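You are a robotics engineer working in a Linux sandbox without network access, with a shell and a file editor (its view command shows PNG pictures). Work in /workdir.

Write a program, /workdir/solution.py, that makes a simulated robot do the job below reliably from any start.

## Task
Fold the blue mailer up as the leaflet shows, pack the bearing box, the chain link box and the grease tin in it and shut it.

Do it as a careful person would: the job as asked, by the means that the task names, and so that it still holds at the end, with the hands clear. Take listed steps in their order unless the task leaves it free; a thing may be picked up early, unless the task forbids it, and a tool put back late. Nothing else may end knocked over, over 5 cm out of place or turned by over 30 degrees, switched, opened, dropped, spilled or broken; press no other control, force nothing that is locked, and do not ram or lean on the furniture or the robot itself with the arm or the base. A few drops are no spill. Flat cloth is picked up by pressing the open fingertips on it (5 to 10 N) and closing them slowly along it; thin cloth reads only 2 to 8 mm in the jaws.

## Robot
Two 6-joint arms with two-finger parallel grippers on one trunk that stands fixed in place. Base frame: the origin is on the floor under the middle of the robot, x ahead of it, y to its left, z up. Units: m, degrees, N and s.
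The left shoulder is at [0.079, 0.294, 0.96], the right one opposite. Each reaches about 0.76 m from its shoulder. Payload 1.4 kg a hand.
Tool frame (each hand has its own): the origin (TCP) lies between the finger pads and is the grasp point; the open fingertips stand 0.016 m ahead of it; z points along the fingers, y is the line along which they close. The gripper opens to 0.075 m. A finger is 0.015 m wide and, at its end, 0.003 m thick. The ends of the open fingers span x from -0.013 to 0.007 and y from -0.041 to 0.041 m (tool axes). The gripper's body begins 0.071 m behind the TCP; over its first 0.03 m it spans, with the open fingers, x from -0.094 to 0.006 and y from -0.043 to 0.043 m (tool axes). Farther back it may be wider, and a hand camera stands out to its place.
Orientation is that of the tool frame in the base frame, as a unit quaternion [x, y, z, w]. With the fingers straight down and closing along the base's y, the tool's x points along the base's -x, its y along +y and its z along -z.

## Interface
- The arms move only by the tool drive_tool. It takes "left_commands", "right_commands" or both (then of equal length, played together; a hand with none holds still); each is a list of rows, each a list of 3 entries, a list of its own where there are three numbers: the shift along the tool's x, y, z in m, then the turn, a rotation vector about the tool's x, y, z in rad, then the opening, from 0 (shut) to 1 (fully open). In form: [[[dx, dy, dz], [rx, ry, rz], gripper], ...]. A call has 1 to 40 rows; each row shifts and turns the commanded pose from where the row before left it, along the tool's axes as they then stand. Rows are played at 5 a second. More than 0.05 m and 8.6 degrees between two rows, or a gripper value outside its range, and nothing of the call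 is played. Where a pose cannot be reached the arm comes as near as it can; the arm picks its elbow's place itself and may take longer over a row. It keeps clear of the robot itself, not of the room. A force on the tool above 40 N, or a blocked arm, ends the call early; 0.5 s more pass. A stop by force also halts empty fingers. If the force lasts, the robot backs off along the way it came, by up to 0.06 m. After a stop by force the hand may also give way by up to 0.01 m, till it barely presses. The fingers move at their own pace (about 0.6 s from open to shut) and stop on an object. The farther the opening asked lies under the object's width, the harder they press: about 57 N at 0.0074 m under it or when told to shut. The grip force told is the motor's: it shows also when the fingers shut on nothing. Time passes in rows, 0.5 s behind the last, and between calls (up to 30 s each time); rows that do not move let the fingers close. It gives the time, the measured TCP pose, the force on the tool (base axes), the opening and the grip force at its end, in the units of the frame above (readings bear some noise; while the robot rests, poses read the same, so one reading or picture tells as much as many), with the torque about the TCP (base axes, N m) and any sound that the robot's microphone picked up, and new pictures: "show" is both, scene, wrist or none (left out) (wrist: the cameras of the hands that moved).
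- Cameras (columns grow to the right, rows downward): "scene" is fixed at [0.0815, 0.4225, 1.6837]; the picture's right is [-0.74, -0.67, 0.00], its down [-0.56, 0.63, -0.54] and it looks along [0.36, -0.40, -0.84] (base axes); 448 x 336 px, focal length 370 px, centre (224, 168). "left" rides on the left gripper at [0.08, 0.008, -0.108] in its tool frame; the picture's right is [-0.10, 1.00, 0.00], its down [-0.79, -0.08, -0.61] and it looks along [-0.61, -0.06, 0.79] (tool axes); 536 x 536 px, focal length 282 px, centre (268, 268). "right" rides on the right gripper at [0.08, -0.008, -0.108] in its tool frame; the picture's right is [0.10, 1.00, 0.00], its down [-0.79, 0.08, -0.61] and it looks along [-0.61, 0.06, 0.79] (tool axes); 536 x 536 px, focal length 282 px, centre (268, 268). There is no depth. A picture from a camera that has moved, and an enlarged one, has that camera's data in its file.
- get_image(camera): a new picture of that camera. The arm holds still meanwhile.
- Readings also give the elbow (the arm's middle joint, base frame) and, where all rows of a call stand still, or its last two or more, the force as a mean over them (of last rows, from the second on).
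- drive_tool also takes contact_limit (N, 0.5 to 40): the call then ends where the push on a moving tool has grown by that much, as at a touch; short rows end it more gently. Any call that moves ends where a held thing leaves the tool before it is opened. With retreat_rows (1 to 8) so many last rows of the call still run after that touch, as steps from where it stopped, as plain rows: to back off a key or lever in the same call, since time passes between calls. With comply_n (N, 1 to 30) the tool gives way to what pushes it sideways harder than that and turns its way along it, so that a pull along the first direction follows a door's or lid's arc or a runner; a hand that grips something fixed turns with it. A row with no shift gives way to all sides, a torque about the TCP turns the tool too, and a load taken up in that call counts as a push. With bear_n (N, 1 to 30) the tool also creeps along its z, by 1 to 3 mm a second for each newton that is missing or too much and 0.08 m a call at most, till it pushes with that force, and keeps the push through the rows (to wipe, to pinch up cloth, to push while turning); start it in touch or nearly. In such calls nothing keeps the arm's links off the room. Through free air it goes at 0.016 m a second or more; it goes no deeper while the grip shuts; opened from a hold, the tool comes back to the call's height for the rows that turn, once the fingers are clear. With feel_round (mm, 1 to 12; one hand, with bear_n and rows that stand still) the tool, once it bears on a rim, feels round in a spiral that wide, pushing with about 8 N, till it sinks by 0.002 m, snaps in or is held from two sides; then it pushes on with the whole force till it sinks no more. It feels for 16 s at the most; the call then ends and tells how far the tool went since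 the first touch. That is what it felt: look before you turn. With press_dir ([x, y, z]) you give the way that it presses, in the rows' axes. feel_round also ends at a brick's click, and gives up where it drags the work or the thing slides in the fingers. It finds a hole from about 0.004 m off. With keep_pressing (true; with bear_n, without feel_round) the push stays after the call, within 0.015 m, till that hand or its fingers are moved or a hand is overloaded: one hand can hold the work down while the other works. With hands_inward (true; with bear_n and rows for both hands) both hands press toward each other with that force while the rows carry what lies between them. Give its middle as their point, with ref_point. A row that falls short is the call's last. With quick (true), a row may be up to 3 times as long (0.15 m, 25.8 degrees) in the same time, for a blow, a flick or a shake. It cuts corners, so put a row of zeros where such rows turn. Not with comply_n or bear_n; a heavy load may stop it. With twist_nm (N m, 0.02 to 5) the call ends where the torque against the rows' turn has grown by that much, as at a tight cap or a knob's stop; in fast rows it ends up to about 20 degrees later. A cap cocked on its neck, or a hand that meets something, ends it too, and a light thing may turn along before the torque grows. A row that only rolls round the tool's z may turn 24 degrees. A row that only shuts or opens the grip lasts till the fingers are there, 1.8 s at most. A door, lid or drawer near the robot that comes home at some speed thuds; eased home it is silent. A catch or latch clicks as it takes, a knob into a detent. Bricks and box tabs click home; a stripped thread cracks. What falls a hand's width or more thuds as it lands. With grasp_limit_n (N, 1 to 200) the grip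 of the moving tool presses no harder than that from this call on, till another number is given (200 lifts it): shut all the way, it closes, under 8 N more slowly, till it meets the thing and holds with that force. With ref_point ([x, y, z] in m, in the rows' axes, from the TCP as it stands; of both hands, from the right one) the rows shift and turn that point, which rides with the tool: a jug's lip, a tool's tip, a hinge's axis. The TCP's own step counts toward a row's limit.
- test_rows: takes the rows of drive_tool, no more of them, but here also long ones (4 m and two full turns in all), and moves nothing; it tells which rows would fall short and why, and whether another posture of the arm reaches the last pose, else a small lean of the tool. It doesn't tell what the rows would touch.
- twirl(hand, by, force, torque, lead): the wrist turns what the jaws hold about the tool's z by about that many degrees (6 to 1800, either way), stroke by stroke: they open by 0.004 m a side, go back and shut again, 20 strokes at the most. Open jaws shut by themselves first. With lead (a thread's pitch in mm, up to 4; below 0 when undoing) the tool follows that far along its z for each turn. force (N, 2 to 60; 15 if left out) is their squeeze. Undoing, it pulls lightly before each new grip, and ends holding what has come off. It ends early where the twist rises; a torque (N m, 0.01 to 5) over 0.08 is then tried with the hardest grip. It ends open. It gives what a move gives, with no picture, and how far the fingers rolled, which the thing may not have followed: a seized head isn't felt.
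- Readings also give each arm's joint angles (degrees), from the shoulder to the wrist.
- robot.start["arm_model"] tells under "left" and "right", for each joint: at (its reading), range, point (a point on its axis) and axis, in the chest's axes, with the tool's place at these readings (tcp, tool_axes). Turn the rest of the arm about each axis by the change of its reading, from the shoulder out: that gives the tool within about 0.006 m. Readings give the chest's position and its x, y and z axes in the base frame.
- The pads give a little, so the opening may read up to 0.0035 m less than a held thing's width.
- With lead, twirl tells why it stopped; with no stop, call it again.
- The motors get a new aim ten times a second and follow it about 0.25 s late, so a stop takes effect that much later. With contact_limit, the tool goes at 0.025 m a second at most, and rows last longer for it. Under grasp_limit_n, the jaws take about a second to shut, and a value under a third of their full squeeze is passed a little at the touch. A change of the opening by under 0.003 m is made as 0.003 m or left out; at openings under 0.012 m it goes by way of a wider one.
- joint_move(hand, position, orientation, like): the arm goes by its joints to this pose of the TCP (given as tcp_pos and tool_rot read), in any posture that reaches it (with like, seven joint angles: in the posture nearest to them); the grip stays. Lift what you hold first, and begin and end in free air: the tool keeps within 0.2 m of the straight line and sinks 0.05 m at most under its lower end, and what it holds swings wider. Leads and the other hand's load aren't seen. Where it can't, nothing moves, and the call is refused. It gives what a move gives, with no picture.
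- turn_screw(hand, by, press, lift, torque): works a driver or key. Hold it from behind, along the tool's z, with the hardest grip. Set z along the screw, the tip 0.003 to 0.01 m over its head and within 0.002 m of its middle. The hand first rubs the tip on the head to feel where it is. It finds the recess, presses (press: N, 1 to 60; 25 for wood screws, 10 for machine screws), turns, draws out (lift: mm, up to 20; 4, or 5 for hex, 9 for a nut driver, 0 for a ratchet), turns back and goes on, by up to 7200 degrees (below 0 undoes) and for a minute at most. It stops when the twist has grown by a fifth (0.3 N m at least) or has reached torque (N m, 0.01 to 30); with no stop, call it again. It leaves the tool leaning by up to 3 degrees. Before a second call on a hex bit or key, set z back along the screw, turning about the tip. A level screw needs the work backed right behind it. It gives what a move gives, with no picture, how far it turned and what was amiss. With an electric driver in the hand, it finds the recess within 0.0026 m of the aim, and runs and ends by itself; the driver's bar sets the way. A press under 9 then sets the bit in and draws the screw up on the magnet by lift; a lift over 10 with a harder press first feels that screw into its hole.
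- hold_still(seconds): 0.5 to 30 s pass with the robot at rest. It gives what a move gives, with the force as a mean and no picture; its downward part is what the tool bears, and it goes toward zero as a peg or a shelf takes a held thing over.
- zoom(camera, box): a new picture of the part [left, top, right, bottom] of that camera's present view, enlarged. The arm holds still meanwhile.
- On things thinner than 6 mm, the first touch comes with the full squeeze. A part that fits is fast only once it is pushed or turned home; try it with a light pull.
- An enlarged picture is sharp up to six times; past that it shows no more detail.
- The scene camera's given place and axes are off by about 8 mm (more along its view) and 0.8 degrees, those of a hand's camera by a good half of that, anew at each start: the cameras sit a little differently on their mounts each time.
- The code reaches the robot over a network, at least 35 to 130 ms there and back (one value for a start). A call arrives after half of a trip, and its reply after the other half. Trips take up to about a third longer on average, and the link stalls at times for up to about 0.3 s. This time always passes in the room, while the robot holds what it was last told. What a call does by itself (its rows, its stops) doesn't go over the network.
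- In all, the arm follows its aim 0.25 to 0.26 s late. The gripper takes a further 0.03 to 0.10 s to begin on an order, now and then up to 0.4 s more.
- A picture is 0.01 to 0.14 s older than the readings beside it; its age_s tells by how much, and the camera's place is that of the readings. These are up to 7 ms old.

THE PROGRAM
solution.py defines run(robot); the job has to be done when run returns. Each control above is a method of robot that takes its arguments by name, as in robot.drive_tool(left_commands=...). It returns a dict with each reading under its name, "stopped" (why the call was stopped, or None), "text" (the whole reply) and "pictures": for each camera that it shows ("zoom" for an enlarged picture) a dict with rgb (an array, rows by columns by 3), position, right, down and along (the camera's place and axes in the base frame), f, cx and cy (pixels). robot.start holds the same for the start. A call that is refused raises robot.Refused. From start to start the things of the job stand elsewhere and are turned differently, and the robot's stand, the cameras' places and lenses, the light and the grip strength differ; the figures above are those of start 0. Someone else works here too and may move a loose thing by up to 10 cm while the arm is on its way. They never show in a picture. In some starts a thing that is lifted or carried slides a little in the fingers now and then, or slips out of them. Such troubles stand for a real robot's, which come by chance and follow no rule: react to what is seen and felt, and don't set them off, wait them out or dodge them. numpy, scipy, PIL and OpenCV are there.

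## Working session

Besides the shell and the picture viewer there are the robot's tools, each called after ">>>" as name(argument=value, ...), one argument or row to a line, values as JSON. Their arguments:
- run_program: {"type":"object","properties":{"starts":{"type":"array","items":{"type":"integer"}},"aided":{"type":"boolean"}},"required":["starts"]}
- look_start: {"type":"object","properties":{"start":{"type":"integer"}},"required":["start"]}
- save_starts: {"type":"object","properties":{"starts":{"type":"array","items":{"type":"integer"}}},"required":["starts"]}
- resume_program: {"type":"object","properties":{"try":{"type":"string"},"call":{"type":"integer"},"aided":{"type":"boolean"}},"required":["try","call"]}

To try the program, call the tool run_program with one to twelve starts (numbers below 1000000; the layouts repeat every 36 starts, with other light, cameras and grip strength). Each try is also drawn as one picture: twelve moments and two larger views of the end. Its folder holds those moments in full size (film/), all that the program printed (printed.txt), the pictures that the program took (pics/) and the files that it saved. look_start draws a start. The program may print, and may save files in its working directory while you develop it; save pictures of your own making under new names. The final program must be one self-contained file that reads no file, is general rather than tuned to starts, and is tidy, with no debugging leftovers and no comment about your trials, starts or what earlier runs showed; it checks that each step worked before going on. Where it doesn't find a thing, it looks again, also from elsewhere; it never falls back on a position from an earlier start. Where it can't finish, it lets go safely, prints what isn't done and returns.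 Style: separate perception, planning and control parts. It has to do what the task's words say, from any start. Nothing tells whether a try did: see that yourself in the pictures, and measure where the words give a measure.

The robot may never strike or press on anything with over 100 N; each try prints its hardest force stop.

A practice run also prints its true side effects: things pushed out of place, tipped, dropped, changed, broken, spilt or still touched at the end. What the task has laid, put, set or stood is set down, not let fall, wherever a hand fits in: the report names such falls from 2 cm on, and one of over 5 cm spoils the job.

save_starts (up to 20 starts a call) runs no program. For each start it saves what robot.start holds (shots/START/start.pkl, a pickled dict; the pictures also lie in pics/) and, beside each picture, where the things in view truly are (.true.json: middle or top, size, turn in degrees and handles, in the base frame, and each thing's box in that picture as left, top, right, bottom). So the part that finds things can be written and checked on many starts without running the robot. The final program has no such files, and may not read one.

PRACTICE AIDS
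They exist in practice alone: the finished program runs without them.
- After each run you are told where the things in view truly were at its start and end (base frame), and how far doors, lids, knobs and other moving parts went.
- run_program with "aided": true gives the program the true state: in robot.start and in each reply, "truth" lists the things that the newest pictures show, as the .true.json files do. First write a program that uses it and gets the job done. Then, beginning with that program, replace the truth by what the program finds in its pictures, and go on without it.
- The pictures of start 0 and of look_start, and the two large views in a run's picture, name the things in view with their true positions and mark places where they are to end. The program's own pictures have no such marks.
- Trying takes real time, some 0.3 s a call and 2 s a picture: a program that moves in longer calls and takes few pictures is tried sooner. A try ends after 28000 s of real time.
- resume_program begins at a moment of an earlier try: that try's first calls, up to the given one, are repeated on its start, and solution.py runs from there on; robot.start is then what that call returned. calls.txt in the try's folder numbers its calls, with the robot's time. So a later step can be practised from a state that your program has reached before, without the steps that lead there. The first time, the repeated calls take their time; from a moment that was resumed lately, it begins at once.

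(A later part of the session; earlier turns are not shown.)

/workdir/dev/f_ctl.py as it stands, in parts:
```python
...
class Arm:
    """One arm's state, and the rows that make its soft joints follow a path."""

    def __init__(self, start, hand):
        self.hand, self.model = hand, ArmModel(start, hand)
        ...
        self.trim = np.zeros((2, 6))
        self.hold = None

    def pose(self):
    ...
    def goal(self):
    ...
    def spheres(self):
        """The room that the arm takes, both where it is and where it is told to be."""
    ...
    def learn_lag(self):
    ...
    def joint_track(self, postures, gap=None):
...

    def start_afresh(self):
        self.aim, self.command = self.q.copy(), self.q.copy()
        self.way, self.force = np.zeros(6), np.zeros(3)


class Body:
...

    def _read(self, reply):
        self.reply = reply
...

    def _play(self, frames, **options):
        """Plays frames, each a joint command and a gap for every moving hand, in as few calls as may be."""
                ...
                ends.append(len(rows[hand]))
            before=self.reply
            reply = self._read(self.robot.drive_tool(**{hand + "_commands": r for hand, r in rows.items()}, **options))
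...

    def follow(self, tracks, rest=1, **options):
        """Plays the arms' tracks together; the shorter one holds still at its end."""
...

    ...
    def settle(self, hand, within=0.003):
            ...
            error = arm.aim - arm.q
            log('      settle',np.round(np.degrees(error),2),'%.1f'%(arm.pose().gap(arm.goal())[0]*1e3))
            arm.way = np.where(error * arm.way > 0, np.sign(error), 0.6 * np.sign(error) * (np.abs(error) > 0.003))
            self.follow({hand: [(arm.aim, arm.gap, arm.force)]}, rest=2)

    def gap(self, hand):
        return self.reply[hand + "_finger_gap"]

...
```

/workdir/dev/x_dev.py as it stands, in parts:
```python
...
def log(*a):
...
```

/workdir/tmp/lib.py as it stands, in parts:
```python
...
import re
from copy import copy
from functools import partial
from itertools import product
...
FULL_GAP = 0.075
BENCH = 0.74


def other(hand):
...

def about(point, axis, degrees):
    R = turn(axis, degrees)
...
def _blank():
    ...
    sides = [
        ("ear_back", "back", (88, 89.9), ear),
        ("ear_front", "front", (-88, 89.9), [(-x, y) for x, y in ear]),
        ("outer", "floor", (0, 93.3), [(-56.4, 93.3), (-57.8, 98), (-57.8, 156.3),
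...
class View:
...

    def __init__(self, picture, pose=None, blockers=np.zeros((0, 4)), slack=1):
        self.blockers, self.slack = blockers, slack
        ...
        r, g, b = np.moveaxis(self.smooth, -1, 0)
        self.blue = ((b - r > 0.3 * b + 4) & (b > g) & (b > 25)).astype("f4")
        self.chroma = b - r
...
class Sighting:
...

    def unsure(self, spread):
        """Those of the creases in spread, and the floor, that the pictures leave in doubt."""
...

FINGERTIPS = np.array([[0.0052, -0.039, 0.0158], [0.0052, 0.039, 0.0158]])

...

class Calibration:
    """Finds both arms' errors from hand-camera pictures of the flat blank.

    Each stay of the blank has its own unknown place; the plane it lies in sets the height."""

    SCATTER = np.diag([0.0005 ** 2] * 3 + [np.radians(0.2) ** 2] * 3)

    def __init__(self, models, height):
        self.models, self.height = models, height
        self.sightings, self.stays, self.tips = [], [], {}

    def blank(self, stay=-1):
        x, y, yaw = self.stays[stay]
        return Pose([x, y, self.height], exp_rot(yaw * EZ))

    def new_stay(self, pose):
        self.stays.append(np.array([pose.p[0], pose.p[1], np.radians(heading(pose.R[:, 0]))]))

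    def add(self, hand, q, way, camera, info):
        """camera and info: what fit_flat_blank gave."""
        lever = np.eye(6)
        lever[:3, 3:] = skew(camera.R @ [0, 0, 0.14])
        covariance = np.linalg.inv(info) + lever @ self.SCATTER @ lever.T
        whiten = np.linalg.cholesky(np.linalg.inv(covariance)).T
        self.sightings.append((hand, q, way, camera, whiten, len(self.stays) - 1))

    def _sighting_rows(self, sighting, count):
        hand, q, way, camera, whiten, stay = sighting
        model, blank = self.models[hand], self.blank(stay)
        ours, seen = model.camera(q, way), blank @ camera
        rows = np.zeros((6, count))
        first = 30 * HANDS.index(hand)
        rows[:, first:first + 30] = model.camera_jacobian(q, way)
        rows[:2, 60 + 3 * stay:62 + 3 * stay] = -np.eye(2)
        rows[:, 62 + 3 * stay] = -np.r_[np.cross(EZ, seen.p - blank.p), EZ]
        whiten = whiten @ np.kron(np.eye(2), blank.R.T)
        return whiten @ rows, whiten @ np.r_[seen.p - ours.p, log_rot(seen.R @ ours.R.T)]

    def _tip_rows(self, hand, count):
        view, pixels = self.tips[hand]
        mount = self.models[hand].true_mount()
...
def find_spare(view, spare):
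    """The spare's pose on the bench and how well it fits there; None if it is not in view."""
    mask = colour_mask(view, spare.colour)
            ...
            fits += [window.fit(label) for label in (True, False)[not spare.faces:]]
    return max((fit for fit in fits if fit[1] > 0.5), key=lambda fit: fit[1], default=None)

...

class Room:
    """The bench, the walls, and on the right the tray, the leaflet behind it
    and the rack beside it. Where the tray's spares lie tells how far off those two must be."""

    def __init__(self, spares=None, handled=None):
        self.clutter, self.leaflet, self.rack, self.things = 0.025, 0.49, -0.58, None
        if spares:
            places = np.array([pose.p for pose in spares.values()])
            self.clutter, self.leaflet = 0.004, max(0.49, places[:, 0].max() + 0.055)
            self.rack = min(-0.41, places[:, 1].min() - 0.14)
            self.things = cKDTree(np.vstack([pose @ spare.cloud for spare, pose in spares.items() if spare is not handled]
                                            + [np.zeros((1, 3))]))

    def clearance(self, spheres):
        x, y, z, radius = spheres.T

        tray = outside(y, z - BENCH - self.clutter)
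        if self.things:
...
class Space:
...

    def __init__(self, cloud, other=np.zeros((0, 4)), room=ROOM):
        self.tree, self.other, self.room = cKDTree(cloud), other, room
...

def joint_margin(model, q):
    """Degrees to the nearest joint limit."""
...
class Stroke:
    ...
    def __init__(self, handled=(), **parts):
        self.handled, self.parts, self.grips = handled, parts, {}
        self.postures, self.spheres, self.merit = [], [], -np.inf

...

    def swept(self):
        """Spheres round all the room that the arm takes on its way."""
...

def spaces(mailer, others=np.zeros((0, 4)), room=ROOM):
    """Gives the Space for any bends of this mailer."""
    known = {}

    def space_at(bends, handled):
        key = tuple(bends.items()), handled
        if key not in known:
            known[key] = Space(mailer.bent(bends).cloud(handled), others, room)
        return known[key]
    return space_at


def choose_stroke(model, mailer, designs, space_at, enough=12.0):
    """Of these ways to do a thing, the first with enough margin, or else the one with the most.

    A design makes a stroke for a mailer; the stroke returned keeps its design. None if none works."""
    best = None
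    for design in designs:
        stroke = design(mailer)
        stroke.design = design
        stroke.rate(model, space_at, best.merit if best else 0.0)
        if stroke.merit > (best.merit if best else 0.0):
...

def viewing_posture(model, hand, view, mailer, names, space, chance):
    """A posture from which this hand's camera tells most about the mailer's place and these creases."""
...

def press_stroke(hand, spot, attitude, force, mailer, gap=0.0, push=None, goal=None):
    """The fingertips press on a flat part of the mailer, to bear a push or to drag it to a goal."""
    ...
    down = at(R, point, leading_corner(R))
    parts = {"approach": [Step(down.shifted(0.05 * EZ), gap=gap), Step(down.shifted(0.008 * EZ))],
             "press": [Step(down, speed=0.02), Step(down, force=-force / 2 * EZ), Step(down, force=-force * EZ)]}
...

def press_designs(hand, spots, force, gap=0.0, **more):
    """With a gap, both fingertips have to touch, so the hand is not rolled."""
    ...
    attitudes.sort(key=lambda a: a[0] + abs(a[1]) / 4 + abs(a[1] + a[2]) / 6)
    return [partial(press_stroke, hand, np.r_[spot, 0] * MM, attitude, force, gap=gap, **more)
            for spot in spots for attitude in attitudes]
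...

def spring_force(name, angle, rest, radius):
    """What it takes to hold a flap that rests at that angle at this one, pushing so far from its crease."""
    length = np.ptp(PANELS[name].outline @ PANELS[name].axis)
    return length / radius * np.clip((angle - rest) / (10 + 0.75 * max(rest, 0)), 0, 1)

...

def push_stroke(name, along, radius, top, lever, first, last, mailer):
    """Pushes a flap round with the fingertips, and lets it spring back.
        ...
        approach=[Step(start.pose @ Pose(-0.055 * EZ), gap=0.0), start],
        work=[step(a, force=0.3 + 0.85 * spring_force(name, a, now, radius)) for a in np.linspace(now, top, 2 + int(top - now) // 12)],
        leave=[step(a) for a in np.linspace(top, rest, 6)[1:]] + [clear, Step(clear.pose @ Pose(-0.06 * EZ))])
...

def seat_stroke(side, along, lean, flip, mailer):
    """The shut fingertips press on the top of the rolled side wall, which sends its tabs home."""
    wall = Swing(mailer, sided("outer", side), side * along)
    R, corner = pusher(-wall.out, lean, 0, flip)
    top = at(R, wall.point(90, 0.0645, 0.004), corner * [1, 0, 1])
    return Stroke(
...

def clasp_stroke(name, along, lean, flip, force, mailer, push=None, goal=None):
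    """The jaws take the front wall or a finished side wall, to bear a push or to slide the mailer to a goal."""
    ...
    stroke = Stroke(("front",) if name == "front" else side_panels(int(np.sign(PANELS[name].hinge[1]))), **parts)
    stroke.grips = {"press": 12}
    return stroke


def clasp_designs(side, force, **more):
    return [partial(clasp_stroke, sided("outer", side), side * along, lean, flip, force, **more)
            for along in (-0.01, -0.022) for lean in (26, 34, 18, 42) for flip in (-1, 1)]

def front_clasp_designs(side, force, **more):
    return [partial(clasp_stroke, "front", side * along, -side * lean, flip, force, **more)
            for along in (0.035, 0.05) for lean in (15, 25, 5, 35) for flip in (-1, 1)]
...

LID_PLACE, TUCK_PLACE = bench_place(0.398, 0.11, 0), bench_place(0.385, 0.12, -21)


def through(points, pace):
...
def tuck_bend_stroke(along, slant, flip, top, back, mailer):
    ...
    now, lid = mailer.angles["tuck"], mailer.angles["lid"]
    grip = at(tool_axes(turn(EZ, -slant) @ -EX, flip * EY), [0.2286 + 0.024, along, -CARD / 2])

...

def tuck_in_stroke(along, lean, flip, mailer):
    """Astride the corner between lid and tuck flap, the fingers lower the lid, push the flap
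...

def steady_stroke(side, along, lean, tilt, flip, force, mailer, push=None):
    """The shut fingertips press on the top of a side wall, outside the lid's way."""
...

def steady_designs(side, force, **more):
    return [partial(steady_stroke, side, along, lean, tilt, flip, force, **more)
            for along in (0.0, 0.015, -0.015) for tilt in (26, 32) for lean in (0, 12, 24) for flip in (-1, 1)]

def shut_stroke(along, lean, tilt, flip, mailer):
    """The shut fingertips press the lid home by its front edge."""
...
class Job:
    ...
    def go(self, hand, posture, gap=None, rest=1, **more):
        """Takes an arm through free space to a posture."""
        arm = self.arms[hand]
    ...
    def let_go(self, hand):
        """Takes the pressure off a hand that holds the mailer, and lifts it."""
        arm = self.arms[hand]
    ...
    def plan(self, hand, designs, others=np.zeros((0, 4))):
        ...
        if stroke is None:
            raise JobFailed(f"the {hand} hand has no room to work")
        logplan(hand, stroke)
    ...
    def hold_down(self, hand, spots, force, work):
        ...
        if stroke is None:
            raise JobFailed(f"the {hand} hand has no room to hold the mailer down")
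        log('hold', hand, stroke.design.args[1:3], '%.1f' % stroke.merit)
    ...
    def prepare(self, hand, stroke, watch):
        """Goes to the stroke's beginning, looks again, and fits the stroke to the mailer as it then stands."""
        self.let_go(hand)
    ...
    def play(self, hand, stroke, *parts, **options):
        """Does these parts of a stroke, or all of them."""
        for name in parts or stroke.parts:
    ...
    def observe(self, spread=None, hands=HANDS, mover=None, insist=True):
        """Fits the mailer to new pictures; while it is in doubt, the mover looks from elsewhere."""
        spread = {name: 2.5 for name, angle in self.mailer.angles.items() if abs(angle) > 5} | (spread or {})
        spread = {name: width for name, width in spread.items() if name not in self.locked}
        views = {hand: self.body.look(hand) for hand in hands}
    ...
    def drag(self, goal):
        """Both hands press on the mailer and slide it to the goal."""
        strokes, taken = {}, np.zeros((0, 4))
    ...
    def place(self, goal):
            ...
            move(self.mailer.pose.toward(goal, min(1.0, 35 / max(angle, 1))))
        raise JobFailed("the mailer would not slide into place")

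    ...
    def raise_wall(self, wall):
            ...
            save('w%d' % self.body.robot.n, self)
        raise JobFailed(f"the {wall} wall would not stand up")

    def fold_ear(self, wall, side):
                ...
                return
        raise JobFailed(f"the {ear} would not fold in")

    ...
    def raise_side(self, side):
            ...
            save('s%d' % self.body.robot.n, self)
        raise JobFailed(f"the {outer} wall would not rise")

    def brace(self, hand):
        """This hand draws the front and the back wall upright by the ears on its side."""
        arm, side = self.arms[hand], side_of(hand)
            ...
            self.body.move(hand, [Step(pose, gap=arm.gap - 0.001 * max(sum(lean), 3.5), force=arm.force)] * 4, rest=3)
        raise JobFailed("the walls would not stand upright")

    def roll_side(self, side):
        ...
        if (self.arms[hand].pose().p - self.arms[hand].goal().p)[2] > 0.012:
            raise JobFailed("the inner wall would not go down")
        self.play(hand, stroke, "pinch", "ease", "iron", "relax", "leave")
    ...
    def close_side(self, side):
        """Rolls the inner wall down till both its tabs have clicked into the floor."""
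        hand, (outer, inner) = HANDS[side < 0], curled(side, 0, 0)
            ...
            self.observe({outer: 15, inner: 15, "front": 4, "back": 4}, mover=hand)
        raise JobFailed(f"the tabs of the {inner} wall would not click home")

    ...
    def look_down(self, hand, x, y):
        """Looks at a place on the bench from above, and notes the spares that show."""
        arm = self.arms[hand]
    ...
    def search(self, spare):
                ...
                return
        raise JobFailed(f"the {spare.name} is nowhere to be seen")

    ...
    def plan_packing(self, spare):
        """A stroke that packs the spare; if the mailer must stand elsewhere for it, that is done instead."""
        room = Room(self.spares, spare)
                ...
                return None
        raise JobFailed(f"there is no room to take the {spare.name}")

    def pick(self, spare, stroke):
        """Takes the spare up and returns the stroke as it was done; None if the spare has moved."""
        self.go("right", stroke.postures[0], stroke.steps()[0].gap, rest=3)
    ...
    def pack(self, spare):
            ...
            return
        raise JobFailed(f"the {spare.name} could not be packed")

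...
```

```bash
cd /workdir; python3 - <<'EOF'
import re
def sub(path, *pairs):
    s=open(path).read()
    for a,b in pairs:
        assert s.count(a)==1,(path,a,s.count(a))
        s=s.replace(a,b)
    open(path,'w').write(s)
def cut(path,a,b,new=''):
    s=open(path).read(); i=s.index(a); j=s.index(b,i) if b else len(s)
    open(path,'w').write(s[:i]+new+s[j:])

# ---------------- perception
sub('dev/d_see.py',("b - r > 0.3 * b + 4","b - r > 0.21 * b + 4"),
('''    def unsure(self, spread):''','''    def is_lost(self):
        return len(self.shown) > 80 and self.share() < 0.3

    def unsure(self, spread):'''),
('''FINGERTIPS = np.array''','''def search_mailer(views, guess):
    """The mailer, shaped as guessed, at the place round about where it covers the most blue."""
    points = guess.pose.inverse() @ guess.cloud()[::13]
    shifts = np.c_[np.mgrid[-0.144:0.15:0.012, -0.144:0.15:0.012].reshape(2, -1).T, np.zeros(625)]
    poses = [Pose(guess.pose.p, turn(EZ, yaw) @ guess.pose.R) for yaw in range(-60, 61, 6)]
    scores = np.zeros((len(poses), len(shifts)))
    for view in views:
        grid = np.mgrid[2:view.size[0]:4, 2:view.size[1]:4].T
        hidden = view.hidden(view.on_plane(grid, BENCH + WALL).reshape(-1, 3)).reshape(grid.shape[:2])
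        blue = view.blue[2::4, 2::4]
        evidence = np.pad(cv2.GaussianBlur(blue - (1 - blue) * ~hidden, (0, 0), 1), 1)
        for score, pose in zip(scores, poses):
            score += sample(evidence, view.project(pose @ points + shifts[:, None]) / 4 + 1).sum(1)
    turned, shifted = np.unravel_index(scores.argmax(), scores.shape)
    return guess.placed(poses[turned].shifted(shifts[shifted]))


FINGERTIPS = np.array'''))
cut('dev/d_see.py','class Calibration:',None,'''class Calibration:
    """Finds both arms' errors, and the flat blank's place, from hand-camera pictures of it."""

    SCATTER = np.diag([0.0005 ** 2] * 3 + [np.radians(0.2) ** 2] * 3)

    def __init__(self, models, blank):
        self.models, self.blank = models, blank
        self.sightings, self.tips, self.misfits = [], {}, []
        for model in models.values():
            model.errors = ArmModel.PRIOR.copy()

    def add(self, hand, q, way, view):
        """Takes in a picture from this posture; False if the blank does not show in it as expected."""
        fit = fit_flat_blank(view, self.blank.inverse() @ view.pose)
        if fit is None:
            return False
        camera, info = fit
        lever = np.eye(6)
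        lever[:3, 3:] = skew(camera.R @ [0, 0, 0.14])
        covariance = np.linalg.inv(info) + lever @ self.SCATTER @ lever.T
        self.sightings.append((hand, q, way, camera, np.linalg.cholesky(np.linalg.inv(covariance)).T))
        self._solve()
        return True

    def add_fingertips(self, hand, views):
        tips = find_fingertips(views, self.models[hand].mount)
        if tips is not None:
            self.tips[hand] = views[0], tips
            self._solve()

    def is_sound(self):
        """Whether each arm has enough pictures that agree, the newest among them."""
        agreeing = [sighting[0] for sighting, misfit in zip(self.sightings, self.misfits) if misfit < 2.5]
        return min(map(agreeing.count, HANDS)) >= 6 and self.misfits[-1] < 2.5

    def _sighting_rows(self, hand, q, way, camera, whiten):
        model = self.models[hand]
        ours, seen = model.camera(q, way), self.blank @ camera
        rows = np.zeros((6, 63))
        first = 30 * HANDS.index(hand)
        rows[:, first:first + 30] = model.camera_jacobian(q, way)
        rows[:2, 60:62] = -np.eye(2)
        rows[:, 62] = -np.r_[np.cross(EZ, seen.p - self.blank.p), EZ]
        whiten = whiten @ np.kron(np.eye(2), self.blank.R.T)
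        return whiten @ rows, whiten @ np.r_[seen.p - ours.p, log_rot(seen.R @ ours.R.T)]

    def _tip_rows(self, hand):
        view, pixels = self.tips[hand]
        mount = self.models[hand].true_mount()
        local = mount.inverse() @ FINGERTIPS
        rows = np.zeros((4, 63))
        first = 30 * HANDS.index(hand) + 12
        for i, jac in enumerate(view.pixel_jacobian(local)):
            rows[2 * i:2 * i + 2, first:first + 6] = jac @ mount.R.T @ np.c_[skew(FINGERTIPS[i] - mount.p), -np.eye(3)]
        return rows / 0.4, (pixels - view.pixels(local)).ravel() / 0.4

    def _solve(self):
        firmness = np.r_[1 / ArmModel.SPREAD ** 2, 1 / ArmModel.SPREAD ** 2, np.ones(3)]
        for round_ in range(5):
            drift = np.concatenate([ArmModel.PRIOR - self.models[hand].errors for hand in HANDS])
            info, pull = np.diag(firmness), firmness * np.r_[drift, np.zeros(3)]
            blocks = [self._sighting_rows(*sighting) for sighting in self.sightings]
            self.misfits = [np.linalg.norm(miss) / np.sqrt(6) for _, miss in blocks]
            for rows, miss in blocks + [self._tip_rows(hand) for hand in self.tips]:
                weight = 1.0 if round_ < 2 else 1 / (1 + np.mean(miss ** 2) / 4)
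                info += weight * rows.T @ rows
                pull += weight * rows.T @ miss
            step = np.linalg.solve(info, pull)
            for i, hand in enumerate(HANDS):
                self.models[hand].errors += step[30 * i:30 * i + 30]
            self.blank = Pose(self.blank.p + [*step[60:62], 0], exp_rot(step[62] * EZ) @ self.blank.R)


''')

# ---------------- planning
cut('dev/e_plan.py','class Room:','    def clearance(self, spheres):','''class Room:
    """The bench, the walls, and on the right the tray, the leaflet behind it and the rack beside it.

    tray: where the spares were first seen, which tells how far off the leaflet and the rack must be;
    spares: the poses of those that are in the way."""

    def __init__(self, tray=(), spares=None):
        self.clutter, self.leaflet, self.rack, self.things = 0.025, 0.49, -0.58, None
        if len(tray) == len(SPARES):
            self.clutter, self.leaflet = 0.004, max(0.49, max(x for x, _, _ in tray) + 0.055)
            self.rack = min(-0.41, min(y for _, y, _ in tray) - 0.14)
        if spares:
            self.things = cKDTree(np.vstack([pose @ spare.cloud for spare, pose in spares.items()]))

''')
sub('dev/e_plan.py',('''        x, y, z, radius = spheres.T

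''','''        x, y, z, radius = spheres.T
'''),
('''        self.handled, self.parts, self.grips = handled, parts, {}
''','''        self.handled, self.parts, self.grips, self.design = handled, parts, {}, None
'''),
('''def spaces(mailer, others=np.zeros((0, 4)), room=ROOM):
    """Gives the Space for any bends of this mailer."""
    known = {}

    def space_at(bends, handled):
        key = tuple(bends.items()), handled
        if key not in known:
            known[key] = Space(mailer.bent(bends).cloud(handled), others, room)
        return known[key]
    return space_at
''','''def spaces(mailer, others=NO_SPHERES):
    """Gives the Space for any bends of this mailer."""
    space = cache(lambda bends, handled: Space(mailer.bent(dict(bends)).cloud(handled), others))
    return lambda bends, handled: space(tuple(bends.items()), handled)


def spaces_beside(mailer, work):
    """Gives the Space that another hand's stroke, and the card that it moves, leave free."""
    shapes = [mailer.bent(dict(bends)) for bends in {tuple((step.bends or {}).items()) for step in work.steps()}]
    space = cache(lambda handled: Space(np.vstack([shape.cloud(handled) for shape in [mailer, *shapes]]), work.swept()))
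    return lambda bends, handled: space(handled)
'''),
("def __init__(self, cloud, other=np.zeros((0, 4)), room=ROOM):","def __init__(self, cloud, other=NO_SPHERES, room=ROOM):"),
('''        stroke = design(mailer)
        stroke.design = design
''','''        stroke = drawn_up(design, mailer)
'''),
('''def choose_stroke(''','''def drawn_up(design, mailer):
    """A design makes a stroke for a mailer; the stroke keeps its design."""
    stroke = design(mailer)
    stroke.design = design
    return stroke


def choose_stroke('''),
('''the first with enough margin, or else the one with the most.

    A design makes a stroke for a mailer; the stroke returned keeps its design. None if none works."""''',
'''the first with enough margin, or else the one with the most; None if none works."""'''),
('''    def swept(self):''','''    def push(self):
        """The strongest level force."""
        return max((step.force for step in self.steps()), key=lambda force: np.linalg.norm(force[:2]))

    def swept(self):'''))
sub('dev/a_base.py',("from functools import partial","from functools import cache, partial"),
("BENCH = 0.74\n","BENCH = 0.74\nNO_SPHERES = np.zeros((0, 4))\n"))
sub('dev/d_see.py',("blockers=np.zeros((0, 4)), slack=1","blockers=NO_SPHERES, slack=1"))

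cut('dev/e_ulid.py','def tuck_in_stroke','def steady_stroke','''def astride_lid(mailer, opening, angle, lean, tilt, flip):
    """The bends for this opening and angle of the tuck flap, and for jaws astride the crease
    between the two: their orientation, their lower corner, and the way from the near finger to the far one."""
    R, corner = pusher(mailer.pose.R[:, 0], lean, tilt, flip)
    bends = {"lid": 180 - mailer.angles["back"] - opening, "tuck": angle}
    return bends, R, corner * [1, 0, 1], R[:, 1] * np.sign(corner[1])


def tuck_in_stroke(along, lean, flip, mailer):
    """The near fingertip, on the tuck flap, lowers the lid and pushes the flap in over the
    front wall; the far one, on the lid, then sends it down behind that wall."""
    def step(opening, angle, radius, tilt, down=0.0, behind=0.0, **more):
        bends, R, corner, across = astride_lid(mailer, opening, angle, lean, tilt, flip)
        shape = mailer.bent(bends)
        lid, point = shape.panels["lid"], shape.panels["tuck"] @ [TUCK_CREASE + radius, along, -CARD - behind]
        depth = (point - lid @ [TUCK_CREASE, along, -CARD]) @ lid.R[:, 2]
        gap = np.clip(depth / max(-across @ lid.R[:, 2], 0.1), 0.02, 0.068)
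        levers = [np.cross(axis, point - hinge) for hinge, axis in map(shape.crease, bends)]
        force = np.linalg.pinv(levers) @ [spring_moment(name, bends[name], mailer.angles[name]) for name in bends]
        return Step(at(R, point + across * gap / 2, corner), gap=gap, bends=bends,
                    force=force * (behind == 0) - down * EZ, **more)

    now, opening = mailer.angles["tuck"], mailer.opening()
    bent, start = max(now + 14, 76), step(opening, now, 0.038, 0, behind=0.012)
    lowered, over, inside = (42, bent, 0.038, 0, 0), (37, 119, 0.03, 26, 0), (17, 110, 0.022, 28, 3)
    return Stroke(
        handled=("lid", "tuck"),
        approach=[Step(start.pose.shifted(0.015 * EZ), gap=start.gap), start],
        work=[step(opening, now, 0.038, 0)]
        + [step(*angles, 0.038, 0) for angles in through([(opening, now), (max(opening - 8, 42), bent), (42, bent)], 8)]
        + [step(*state, speed=0.02) for state in through([lowered, (39, 100, 0.034, 14, 0), over], 6)],
        insert=[step(*state, speed=0.02) for state in through([over, inside], 5)])


def shut_stroke(along, lean, flip, mailer):
    """The far fingertip presses the lid home, while the near one goes down outside the front wall."""
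    def step(opening, tilt, force, behind=0.0, **more):
        bends, R, corner, across = astride_lid(mailer, opening, 90 + opening / 2, lean, tilt, flip)
        lid = mailer.bent(bends).panels["lid"]
        return Step(at(R, lid @ [0.202, along, -CARD - behind] - across * 0.028, corner),
                    gap=0.056, bends=bends, force=force * lid.R[:, 2], **more)

    opening = np.clip(mailer.opening(), 0, 20)
    return Stroke(
        handled=("lid", "tuck"),
        approach=[step(opening, 20, 0, 0.04), step(opening, 20, 0, 0.01)],
        work=[step(opening, 20, 3, speed=0.02)] + [step(opening * k, 14, 4, speed=0.02) for k in (0.65, 0.3, 0)]
        + [step(0, 14, force) for force in (7, 10, 13, 14, 14)],
        leave=[step(0, 14, force, behind) for force, behind in ((7, 0), (0, 0), (0, 0.01), (0, 0.1))])


def lid_designs(stroke):
    return [partial(stroke, along, lean, flip) for along in (-0.01, -0.03, 0.01) for lean in (40, 32, 46) for flip in (-1, 1)]


''')
cut('dev/e_ulid.py','def shut_stroke(along, lean, tilt',None,'')
sub('dev/e_ulid.py',("[0.2286 + 0.024,","[TUCK_CREASE + 0.024,"),("bench_place(0.385, 0.12, -21)\n","bench_place(0.385, 0.12, -21)\nTUCK_CREASE = PANELS[\"tuck\"].hinge[0]\n"),
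("def steady_stroke(side, along, lean, tilt, flip, force, mailer, push=None):","def steady_stroke(side, along, lean, tilt, flip, mailer, force, push):"),
("def steady_designs(side, force, **more):","def steady_designs(side, **more):"),("tilt, flip, force, **more)","tilt, flip, **more)"))
sub('dev/e_strokes.py',('''def spring_force(name, angle, rest, radius):
    """What it takes to hold a flap that rests at that angle at this one, pushing so far from its crease."""
    length = np.ptp(PANELS[name].outline @ PANELS[name].axis)
    return length / radius * np.clip(''','''def spring_moment(name, angle, rest):
    """What it takes, in N m, to hold a flap at this angle that would rest at that one."""
    length = np.ptp(PANELS[name].outline @ PANELS[name].axis)
    return length * np.clip('''),("spring_force(name, a, now, radius))","spring_moment(name, a, now) / radius)"),
("def press_stroke(hand, spot, attitude, force, mailer, gap=0.0, push=None, goal=None):","def press_stroke(hand, spot, attitude, mailer, force, gap=0.0, push=None, goal=None):"),
("def press_designs(hand, spots, force, gap=0.0, **more):","def press_designs(hand, spots, gap=0.0, **more):"),("attitude, force, gap=gap, **more)","attitude, gap=gap, **more)"),
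("def clasp_stroke(name, along, lean, flip, force, mailer, push=None, goal=None):","def clasp_stroke(name, along, lean, flip, mailer, force, push=None, goal=None):"),
("def clasp_designs(side, force, **more):\n    return [partial(clasp_stroke, sided(\"outer\", side), side * along, lean, flip, force, **more)","def side_clasp_designs(side, **more):\n    return [partial(clasp_stroke, sided(\"outer\", side), side * along, lean, flip, **more)"),
("def front_clasp_designs(side, force, **more):","def front_clasp_designs(side, **more):"),("-side * lean, flip, force, **more)","-side * lean, flip, **more)"),
('''    stroke.grips = {"press": 12}
''','''    stroke.grips, stroke.clasps = {"press": 12}, True
'''),
("\n\n\n\ndef seat_stroke","\n\ndef seat_stroke"))
sub('dev/e_plan.py',("self.handled, self.parts, self.grips, self.design = handled, parts, {}, None","self.handled, self.parts, self.grips, self.clasps, self.design = handled, parts, {}, False, None"))

# ---------------- control
sub('dev/f_ctl.py',("        self.hold = None\n","        self.hold, self.astray = None, False\n"),
('''    """One arm's state, and the rows that make its soft joints follow a path."""''','''    """One arm's state, and the rows that make its soft joints follow a path.

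    hold: the stroke by which it holds the mailer; astray: the robot's command may differ from the one kept here."""'''),
('''    def start_afresh(self):
        self.aim, self.command = self.q.copy(), self.q.copy()
        self.way, self.force = np.zeros(6), np.zeros(3)
''','''    def start_afresh(self, command):
        self.aim, self.command = self.q.copy(), command.copy()
        self.way, self.force, self.hold = np.zeros(6), np.zeros(3), None
'''))
cut('dev/f_ctl.py','    def _read(self, reply):','    def _play','''    def _call(self, control, **arguments):
        try:
            self.reply = getattr(self.robot, control)(**arguments)
        except self.robot.Refused as refusal:
            raise JobFailed(str(refusal)) from refusal
        self.clicks += str(self.reply.get("heard")).count("click")
        for hand, arm in self.arms.items():
            if hand + "_joint angles" in self.reply:
                arm.q = joint_reading(self.reply, hand)
        return self.reply

''')
cut('dev/f_ctl.py','            before=self.reply','    def follow(','''            reply = self._call("drive_tool", **{hand + "_commands": r for hand, r in rows.items()}, **options)
            if "left the tool" in (reply["stopped"] or ""):
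                for hand in rows:
                    self.arms[hand].command, self.arms[hand].astray = self.arms[hand].q.copy(), True
                row = int(re.search(r"row (\\d+)", reply["stopped"])[1])
                frames = frames[min(len(frames) - 1, np.searchsorted(ends, row)):]
            elif reply["stopped"] or "out of reach" in reply["text"]:
                raise JobFailed(reply["stopped"] or re.search(r".*out of reach.*", reply["text"])[0])
            else:
                frames = frames[len(ends):]

''')
sub('dev/f_ctl.py',("            log('      settle',np.round(np.degrees(error),2),'%.1f'%(arm.pose().gap(arm.goal())[0]*1e3))\n",""))
cut('dev/f_ctl.py','    def gap(self, hand):',None,'''    def resync(self, hand):
        """Gives a free arm an absolute command, so that later rows start from a known pose."""
        arm, pose = self.arms[hand], pose_reading(self.reply, hand).shifted(0.004 * EZ)
        self._call("joint_move", hand=hand, position=pose.p.tolist(), orientation=self.reply[hand + "_tool_rot"],
                   like=self.reply[hand + "_joint angles"])
        arm.start_afresh(arm.chain.inverse(pose, arm.q)[0])
        arm.astray = False

    def withdraw(self, hand, back, up, release):
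        """From wherever a stroke was cut short, opens by so much, and draws the fingers back and up."""
        arm = self.arms[hand]
        if release:
            arm.gap = min(FULL_GAP, self.gap(hand) + release * (self.gap(hand) > 0.001))
        rising = pose_reading(self.reply, hand).R.T @ EZ
        shifts = [np.zeros(3)] * 5 + [-back / 8 * EZ] * 8 + [up / 6 * rising] * 6 + [np.zeros(3)] * 2
        arm.hold, arm.astray = None, True
        self._call("drive_tool", **{hand + "_commands": [[s.tolist(), [0, 0, 0], arm.gap / FULL_GAP] for s in shifts]})

    def gap(self, hand):
        return self.reply[hand + "_finger_gap"]

    def look(self, camera):
        picture = self.robot.get_image(camera=camera)["pictures"][camera]
        blockers = np.vstack([arm_spheres(arm.model, arm.q, arm.gap) for arm in self.arms.values()])
        if camera not in HANDS:
            return View(picture, blockers=blockers)
        return View(picture, self.arms[camera].camera(), blockers, 8 if self.arms[camera].force.any() else 1)


''')
EOF
cat > dev/g_job.py <<'EOF'
# =============================================================================
# The job
# =============================================================================

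class Worker:
    """What is known of the bench, and the ways to move about, look and hold the mailer."""

    def __init__(self, robot):
        self.body = Body(robot)
        self.arms = self.body.arms
        self.mailer, self.locked = None, {}
        self.rivals = []                # other shapes that the mailer may have till it is seen well
        self.busy = "left", {}          # the hand that worked last, and the creases that it worked on
        self.spares, self.tray = {}, {}
        self.chance = np.random.default_rng(0)

    # ---- moving about ----

    def room(self, without=None):
        return Room(list(self.tray.values()), {spare: pose for spare, pose in self.spares.items() if spare is not without})

    def space(self, hand):
        shapes = [self.mailer, *self.rivals] if self.mailer else [Mailer(SIDE_PLACE)]
        return Space(np.vstack([shape.cloud() for shape in shapes]), self.arms[other(hand)].spheres(), self.room())

    def go(self, hand, posture, gap=None, rest=4, **more):
        """Takes an arm through free space to a posture."""
        arm = self.arms[hand]
        if arm.astray:
            self.body.resync(hand)
        route = find_route(arm.model, arm.aim, posture, max(arm.gap, gap or 0.0), self.space(hand), **more)
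        self.body.follow({hand: arm.joint_track(route, gap)}, rest=rest)
        if rest > 2:
            arm.learn_lag()

    def let_go(self, hand):
        """Takes the pressure off a hand that holds the mailer, and lifts it."""
        arm = self.arms[hand]
        if arm.hold:
            pose = arm.goal()
            opening, arm.hold = [Step(pose, gap=0.032)] * 5 * arm.hold.clasps, None
            self.body.move(hand, [Step(pose, force=arm.force / 2), Step(pose), *opening, Step(pose.shifted(0.045 * EZ))], rest=4)

    def park(self, hand):
        self.let_go(hand)
        if not np.allclose(self.arms[hand].aim, PARKED):
            self.go(hand, PARKED, rest=1)

    def free_hands(self):
        """Gets both hands clear after a step has been cut short."""
        for hand in (self.busy[0], other(self.busy[0])):
            arm = self.arms[hand]
            if self.space(hand).clearance(arm_spheres(arm.model, arm.q, arm.gap)) < 0.025:
                self.body.withdraw(hand, 0.06, 0.04, release=0.02)
        for hand in HANDS:
            self.body.resync(hand)
        for hand in (self.busy[0], other(self.busy[0])):
            self.park(hand)

    # ---- looking ----

    def unlocked(self, spread):
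        spread = {name: 2.5 for name, angle in self.mailer.angles.items() if abs(angle) > 5} | spread
        return {name: width for name, width in spread.items() if name not in self.locked}

    def sight(self, views, spread):
        """The best fit near the expected shape; failing that, with wider creases or at another place."""
        seen = track_mailer(views, self.mailer, spread)
        wide = {name: 40 for name in seen.unsure(spread) if spread.get(name, 0) > 6}
        if wide:
            seen = max(seen, track_mailer(views, self.mailer, spread | wide), key=lambda s: s.merit)
        if seen.share() < 0.45:
            guess = search_mailer([*views, self.body.look("scene")], self.mailer)
            seen = max(seen, track_mailer(views, guess, spread), key=lambda s: s.merit)
        return seen

    def observe(self, watch=(), mover=None):
        """Fits the mailer to new pictures; while it is in doubt, the mover looks from elsewhere.

        watch: the creases that may have changed, and by about how many degrees."""
        spread, views = self.unlocked(dict(watch)), [self.body.look(hand) for hand in HANDS]
        seen = self.sight(views, spread)
        doubts = seen.unsure(spread)
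        doubts += [name for name, width in spread.items() if name not in doubts
                   and abs(seen.mailer.angles[name] - self.mailer.angles[name]) > 5 + width]
        for _ in range(2):
            if not doubts or mover is None:
                break
            self.rivals.append(seen.mailer)
            posture = viewing_posture(self.arms[mover].model, views[HANDS.index(mover)], mover, seen.mailer,
                                      [name for name in doubts if name != "floor"], self.space(mover), self.chance)
            if posture is not None:
                self.go(mover, posture)
                views.append(self.body.look(mover))
                seen = self.sight(views, spread)
                doubts = seen.unsure(spread)
        if seen.is_lost():
            raise JobFailed("the mailer is not to be seen")
        self.mailer, self.rivals = seen.mailer, []

    def glance(self, hands, watch=()):
        """Brings the mailer up to date if these cameras show it well."""
        spread = self.unlocked(dict.fromkeys(watch, 3))
        seen = track_mailer([self.body.look(hand) for hand in hands], self.mailer, spread)
        if seen.is_lost():
            raise JobFailed("the mailer has moved")
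        if "floor" not in seen.unsure(spread):
            self.mailer = seen.mailer

    # ---- strokes ----

    def plan(self, hand, *groups, others=NO_SPHERES):
        """The best stroke of the first group of designs that has one with some margin, or else of all."""
        space_at, strokes = spaces(self.mailer, others), []
        for designs in groups:
            stroke = choose_stroke(self.arms[hand].model, self.mailer, designs() if callable(designs) else designs, space_at)
            if stroke is not None and stroke.merit > 4:
                return stroke
            strokes += [stroke] if stroke else []
        if not strokes:
            raise JobFailed(f"the {hand} hand has no room to work")
        return max(strokes, key=lambda stroke: stroke.merit)

    def steered(self, hand, design):
        return partial(steered_designs, self.arms[hand].model, self.mailer, design, spaces(self.mailer))

    def prepare(self, hand, stroke, watch=()):
        """Goes to the stroke's beginning, looks again, and fits the stroke to the mailer as it then stands."""
        self.let_go(hand)
        self.go(hand, stroke.postures[0], stroke.steps()[0].gap)
        self.glance([hand], watch)
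        return drawn_up(stroke.design, self.mailer)

    def play(self, hand, stroke, *parts):
        """Does these parts of a stroke, or all of them."""
        for name in parts or stroke.parts:
            steps = stroke.parts[name]
            self.body.move(hand, steps, rest={"leave": 4, "approach": 2}.get(name, 1), grasp_limit_n=stroke.grips.get(name, 25))
            if name == "approach":
                self.body.settle(hand)
            self.mailer = self.mailer.bent(next((step.bends for step in steps[::-1] if step.bends), {}))

    def begin(self, hand, stroke, watch):
        stroke = self.prepare(hand, stroke, watch)
        self.busy, self.rivals = (hand, watch), [self.mailer]
        return stroke

    def perform(self, hand, stroke, watch):
        self.play(hand, self.begin(hand, stroke, watch))
        self.observe(watch, mover=hand)

    def take_hold(self, hand, stroke):
        self.play(hand, self.prepare(hand, stroke), "approach", "press")
        self.arms[hand].hold = stroke

    def hold(self, hand, designs, work, force=14):
        """Holds the mailer on the bench, out of the way of the other hand's stroke."""
        arm, space_at = self.arms[hand], spaces_beside(self.mailer, work)
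        if arm.hold:
            kept = Stroke(arm.hold.handled, hold=[Step(arm.goal(), arm.gap, bracing(work.push(), -force))])
            kept.rate(arm.model, space_at)
            if kept.merit > 5:
                return self.body.move(hand, [Step(arm.goal(), force=-force * EZ)])
        stroke = choose_stroke(arm.model, self.mailer, designs(force=force, push=work.push()), space_at)
        if stroke is None:
            raise JobFailed(f"the {hand} hand has no room to hold the mailer down")
        self.let_go(hand)
        if sphere_distances(stroke.swept(), self.arms[other(hand)].spheres()).min() < 0.03:
            self.park(other(hand))
        self.take_hold(hand, stroke)

    def hold_down(self, hand, spots, work):
        """Holds the mailer by this hand's side wall once that is finished, and till then by pressing on one of these spots."""
        finished = self.mailer.is_rolled(side_of(hand))
        self.hold(hand, partial(side_clasp_designs, side_of(hand)) if finished else partial(press_designs, hand, spots, 0.06), work)

    # ---- moving the mailer ----

    def drag(self, goal):
        """Both hands press on the mailer and slide it to the goal."""
        strokes, taken = {}, NO_SPHERES
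        for hand in HANDS[::-1]:
            strokes[hand] = self.plan(hand, press_designs(hand, drag_spots(hand, self.mailer), force=8, goal=goal), others=taken)
            taken = strokes[hand].spheres[0]
        for hand in HANDS:
            self.let_go(hand)
        for hand, stroke in strokes.items():
            self.go(hand, stroke.postures[0], 0.0)
        planned = self.mailer.pose
        self.observe()
        if not is_near(self.mailer.pose, planned, 0.015, 5):
            return
        for part in ("approach", "press"):
            self.body.move_both({hand: stroke.design(self.mailer).parts[part] for hand, stroke in strokes.items()})
        for _ in range(4):
            if is_near(self.mailer.pose, goal, 0.004, 1.5):
                break
            self.body.move_both({hand: drag_steps(self.arms[hand].goal(), stroke.design.args[1], 8, self.mailer.pose, goal)
                                 for hand, stroke in strokes.items()}, rest=3)
            self.mailer = self.mailer.placed(goal)
            self.observe()
        for hand, stroke in strokes.items():
            self.arms[hand].hold = stroke
            self.let_go(hand)

    def slide(self, goal):
        """The right hand takes a wall and slides the mailer to the goal."""
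        arm = self.arms["right"]
        self.park("left")
        if not (arm.hold and arm.hold.clasps):
            self.take_hold("right", self.plan("right", side_clasp_designs(-1, force=2, goal=goal),
                                              front_clasp_designs(-1, force=2, goal=goal)))
        self.body.move("right", slide_steps(arm.goal(), self.mailer.pose, goal), rest=4)
        self.mailer = self.mailer.placed(goal)
        self.observe()

    def place(self, goal):
        for _ in range(5):
            if is_near(self.mailer.pose, goal, 0.01, 3):
                return
            move = self.slide if self.mailer.is_rolled(-1) else self.drag
            move(self.mailer.pose.toward(goal, min(1.0, 35 / max(self.mailer.pose.gap(goal)[1], 1))))
        raise JobFailed("the mailer would not slide into place")


class Job(Worker):
    """The steps of the leaflet, and the packing."""

    TRIES = 4

    def __init__(self, robot):
        super().__init__(robot)
        self.left_to_do = [
            ("find the blank", self.calibrate),
            *((f"raise the {wall} wall", partial(self.raise_wall, wall)) for wall in WALL_PLACES),
            *((f"fold in the {HANDS[side < 0]} {wall} ear", partial(self.fold_ear, wall, side)) for wall, side in EAR_PLACES),
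            *((f"raise the {HANDS[side < 0]} side wall", partial(self.raise_side, side)) for side in (-1, 1)),
            *((f"roll in the {HANDS[side < 0]} side wall", partial(self.close_side, side)) for side in (-1, 1)),
            ("pack the spares", self.pack_all),
            *((f"bend the lid's {HANDS[side < 0]} wing", partial(self.bend_wing, side)) for side in (-1, 1)),
            ("bend the tuck flap", self.bend_tuck),
            ("shut the lid", self.shut_lid)]

    def work(self):
        while self.left_to_do:
            self.attempt(self.left_to_do[0][1])
            self.left_to_do.pop(0)

    def attempt(self, step):
        """Does a step; whenever it fails, frees the hands, looks again and starts it over."""
        for tries in range(self.TRIES):
            try:
                if tries:
                    self.recover()
                return step()
            except JobFailed:
                if tries == self.TRIES - 1:
                    raise

    def recover(self):
        self.free_hands()
        if self.mailer:
            hand, watch = self.busy
            self.observe(dict.fromkeys(watch, 15), mover=hand)

    def calibrate(self):
        """Finds the flat blank, and measures both arms against it."""
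        self.mailer = None
        blank = locate_flat_blank([self.body.look(camera) for camera in ("scene", *HANDS)], BENCH + CARD)
        if blank is None:
            raise JobFailed("the blank is not to be seen")
        calibration = Calibration({hand: arm.model for hand, arm in self.arms.items()}, blank)
        for hand, count in (("right", 8), ("left", 8), ("right", 1)):
            arm, views = self.arms[hand], []
            self.park(other(hand))
            for posture in survey_postures(arm.model, hand, calibration.blank, count, self.chance):
                self.go(hand, posture, FULL_GAP)
                views.append(self.body.look(hand))
                shows = calibration.add(hand, arm.q.copy(), arm.way.copy(), views[-1])
            if len(views) > 4:
                calibration.add_fingertips(hand, views)
        if not (calibration.is_sound() and shows):
            raise JobFailed("the pictures of the blank do not agree")
        self.mailer = Mailer(calibration.blank)

    # ---- the front and the back wall ----

    def lift_ear(self, wall):
        ear, outward = sided("ear_" + wall, 1), 1 if wall == "back" else -1
        stroke = self.plan("left", ear_lifts(wall))
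        self.hold_down("right", [(x, -185) for x in (16 * outward, 0, 16)], stroke)
        self.perform("left", stroke, {ear: 15})

    def raise_wall(self, wall):
        ear = sided("ear_" + wall, 1)
        for _ in range(8):
            if self.mailer.angles[wall] > 70:
                return
            self.place(WALL_PLACES[wall])
            now, ear_now = self.mailer.angles[wall], self.mailer.angles[ear]
            if now < 12 and ear_now < 25:
                self.lift_ear(wall)
                continue
            if wall == "front" and now > 35 and ear_now < 22:
                groups = tip_over_plans(wall)
            else:
                groups = [designs for top, designs in carry_plans(wall) if rest_angle(top) > now - 5]
            stroke = self.plan("left", *groups)
            self.hold_down("right", [(0, -190), (16, -190)], stroke)
            self.perform("left", stroke, {wall: 8, ear: 15, sided("ear_" + wall, -1): 6})
        raise JobFailed(f"the {wall} wall would not stand up")

    def fold_ear(self, wall, side):
        ear, hand = sided("ear_" + wall, side), HANDS[side < 0]
        for _ in range(4):
            if self.mailer.angles[ear] > 58:
                return
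            self.place(EAR_PLACES[wall, side])
            down = -np.sign(self.mailer.crease(ear)[1][2])
            stroke = self.plan(hand, *(self.steered(hand, partial(push_stroke, ear, down * lower, 0.044, 140, 0.03))
                                       for lower in (0.012, 0.0, -0.005)))
            self.hold_down(other(hand), [(x, -190 * side) for x in (0, 16, 32)], stroke)
            self.perform(hand, stroke, {wall: 4, ear: 15})
        raise JobFailed(f"the {ear} would not fold in")

    # ---- the side walls ----

    def hold_floor(self, hand, work):
        self.hold_down(hand, [(x, y * side_of(hand)) for y in (25, 40, 55) for x in (0, -8)], work)

    def raise_side(self, side):
        hand, (outer, inner) = HANDS[side < 0], curled(side, 0, 0)
        for _ in range(6):
            if self.mailer.angles[outer] > 25:
                return
            self.place(SIDE_PLACE)
            stroke = self.plan(hand, side_designs(raise_side_stroke, side) if self.mailer.angles[inner] > 10 else side_lifts(side))
            self.hold_floor(other(hand), stroke)
            self.perform(hand, stroke, {outer: 10, inner: 10, sided("ear_back", side): 8})
        raise JobFailed(f"the {outer} wall would not rise")

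    def brace(self, hand):
        """This hand draws the front and the back wall upright by the ears on its side."""
        arm, side = self.arms[hand], side_of(hand)
        watch = {name: 5 for name in ("front", "back", sided("ear_front", side), sided("ear_back", side))}
        self.let_go(hand)
        self.observe(watch)
        stroke = self.prepare(hand, self.plan(hand, brace_designs(side), others=self.arms[other(hand)].spheres()), watch)
        self.play(hand, stroke)
        for _ in range(3):
            self.observe(watch)
            lean = [UPRIGHT - self.mailer.angles[wall] for wall in ("front", "back")]
            if max(lean) < 3:
                return stroke
            pose = arm.goal().shifted(0.0005 * (lean[0] - lean[1]) * self.mailer.pose.R[:, 0])
            self.body.move(hand, [Step(pose, gap=arm.gap - 0.001 * max(sum(lean), 3.5), force=arm.force)] * 4, rest=3)
        raise JobFailed("the walls would not stand upright")

    def roll_side(self, side):
        hand, helper = HANDS[side < 0], HANDS[side > 0]
        stroke = self.plan(hand, side_designs(roll_stroke, side))
        self.hold_floor(helper, stroke)
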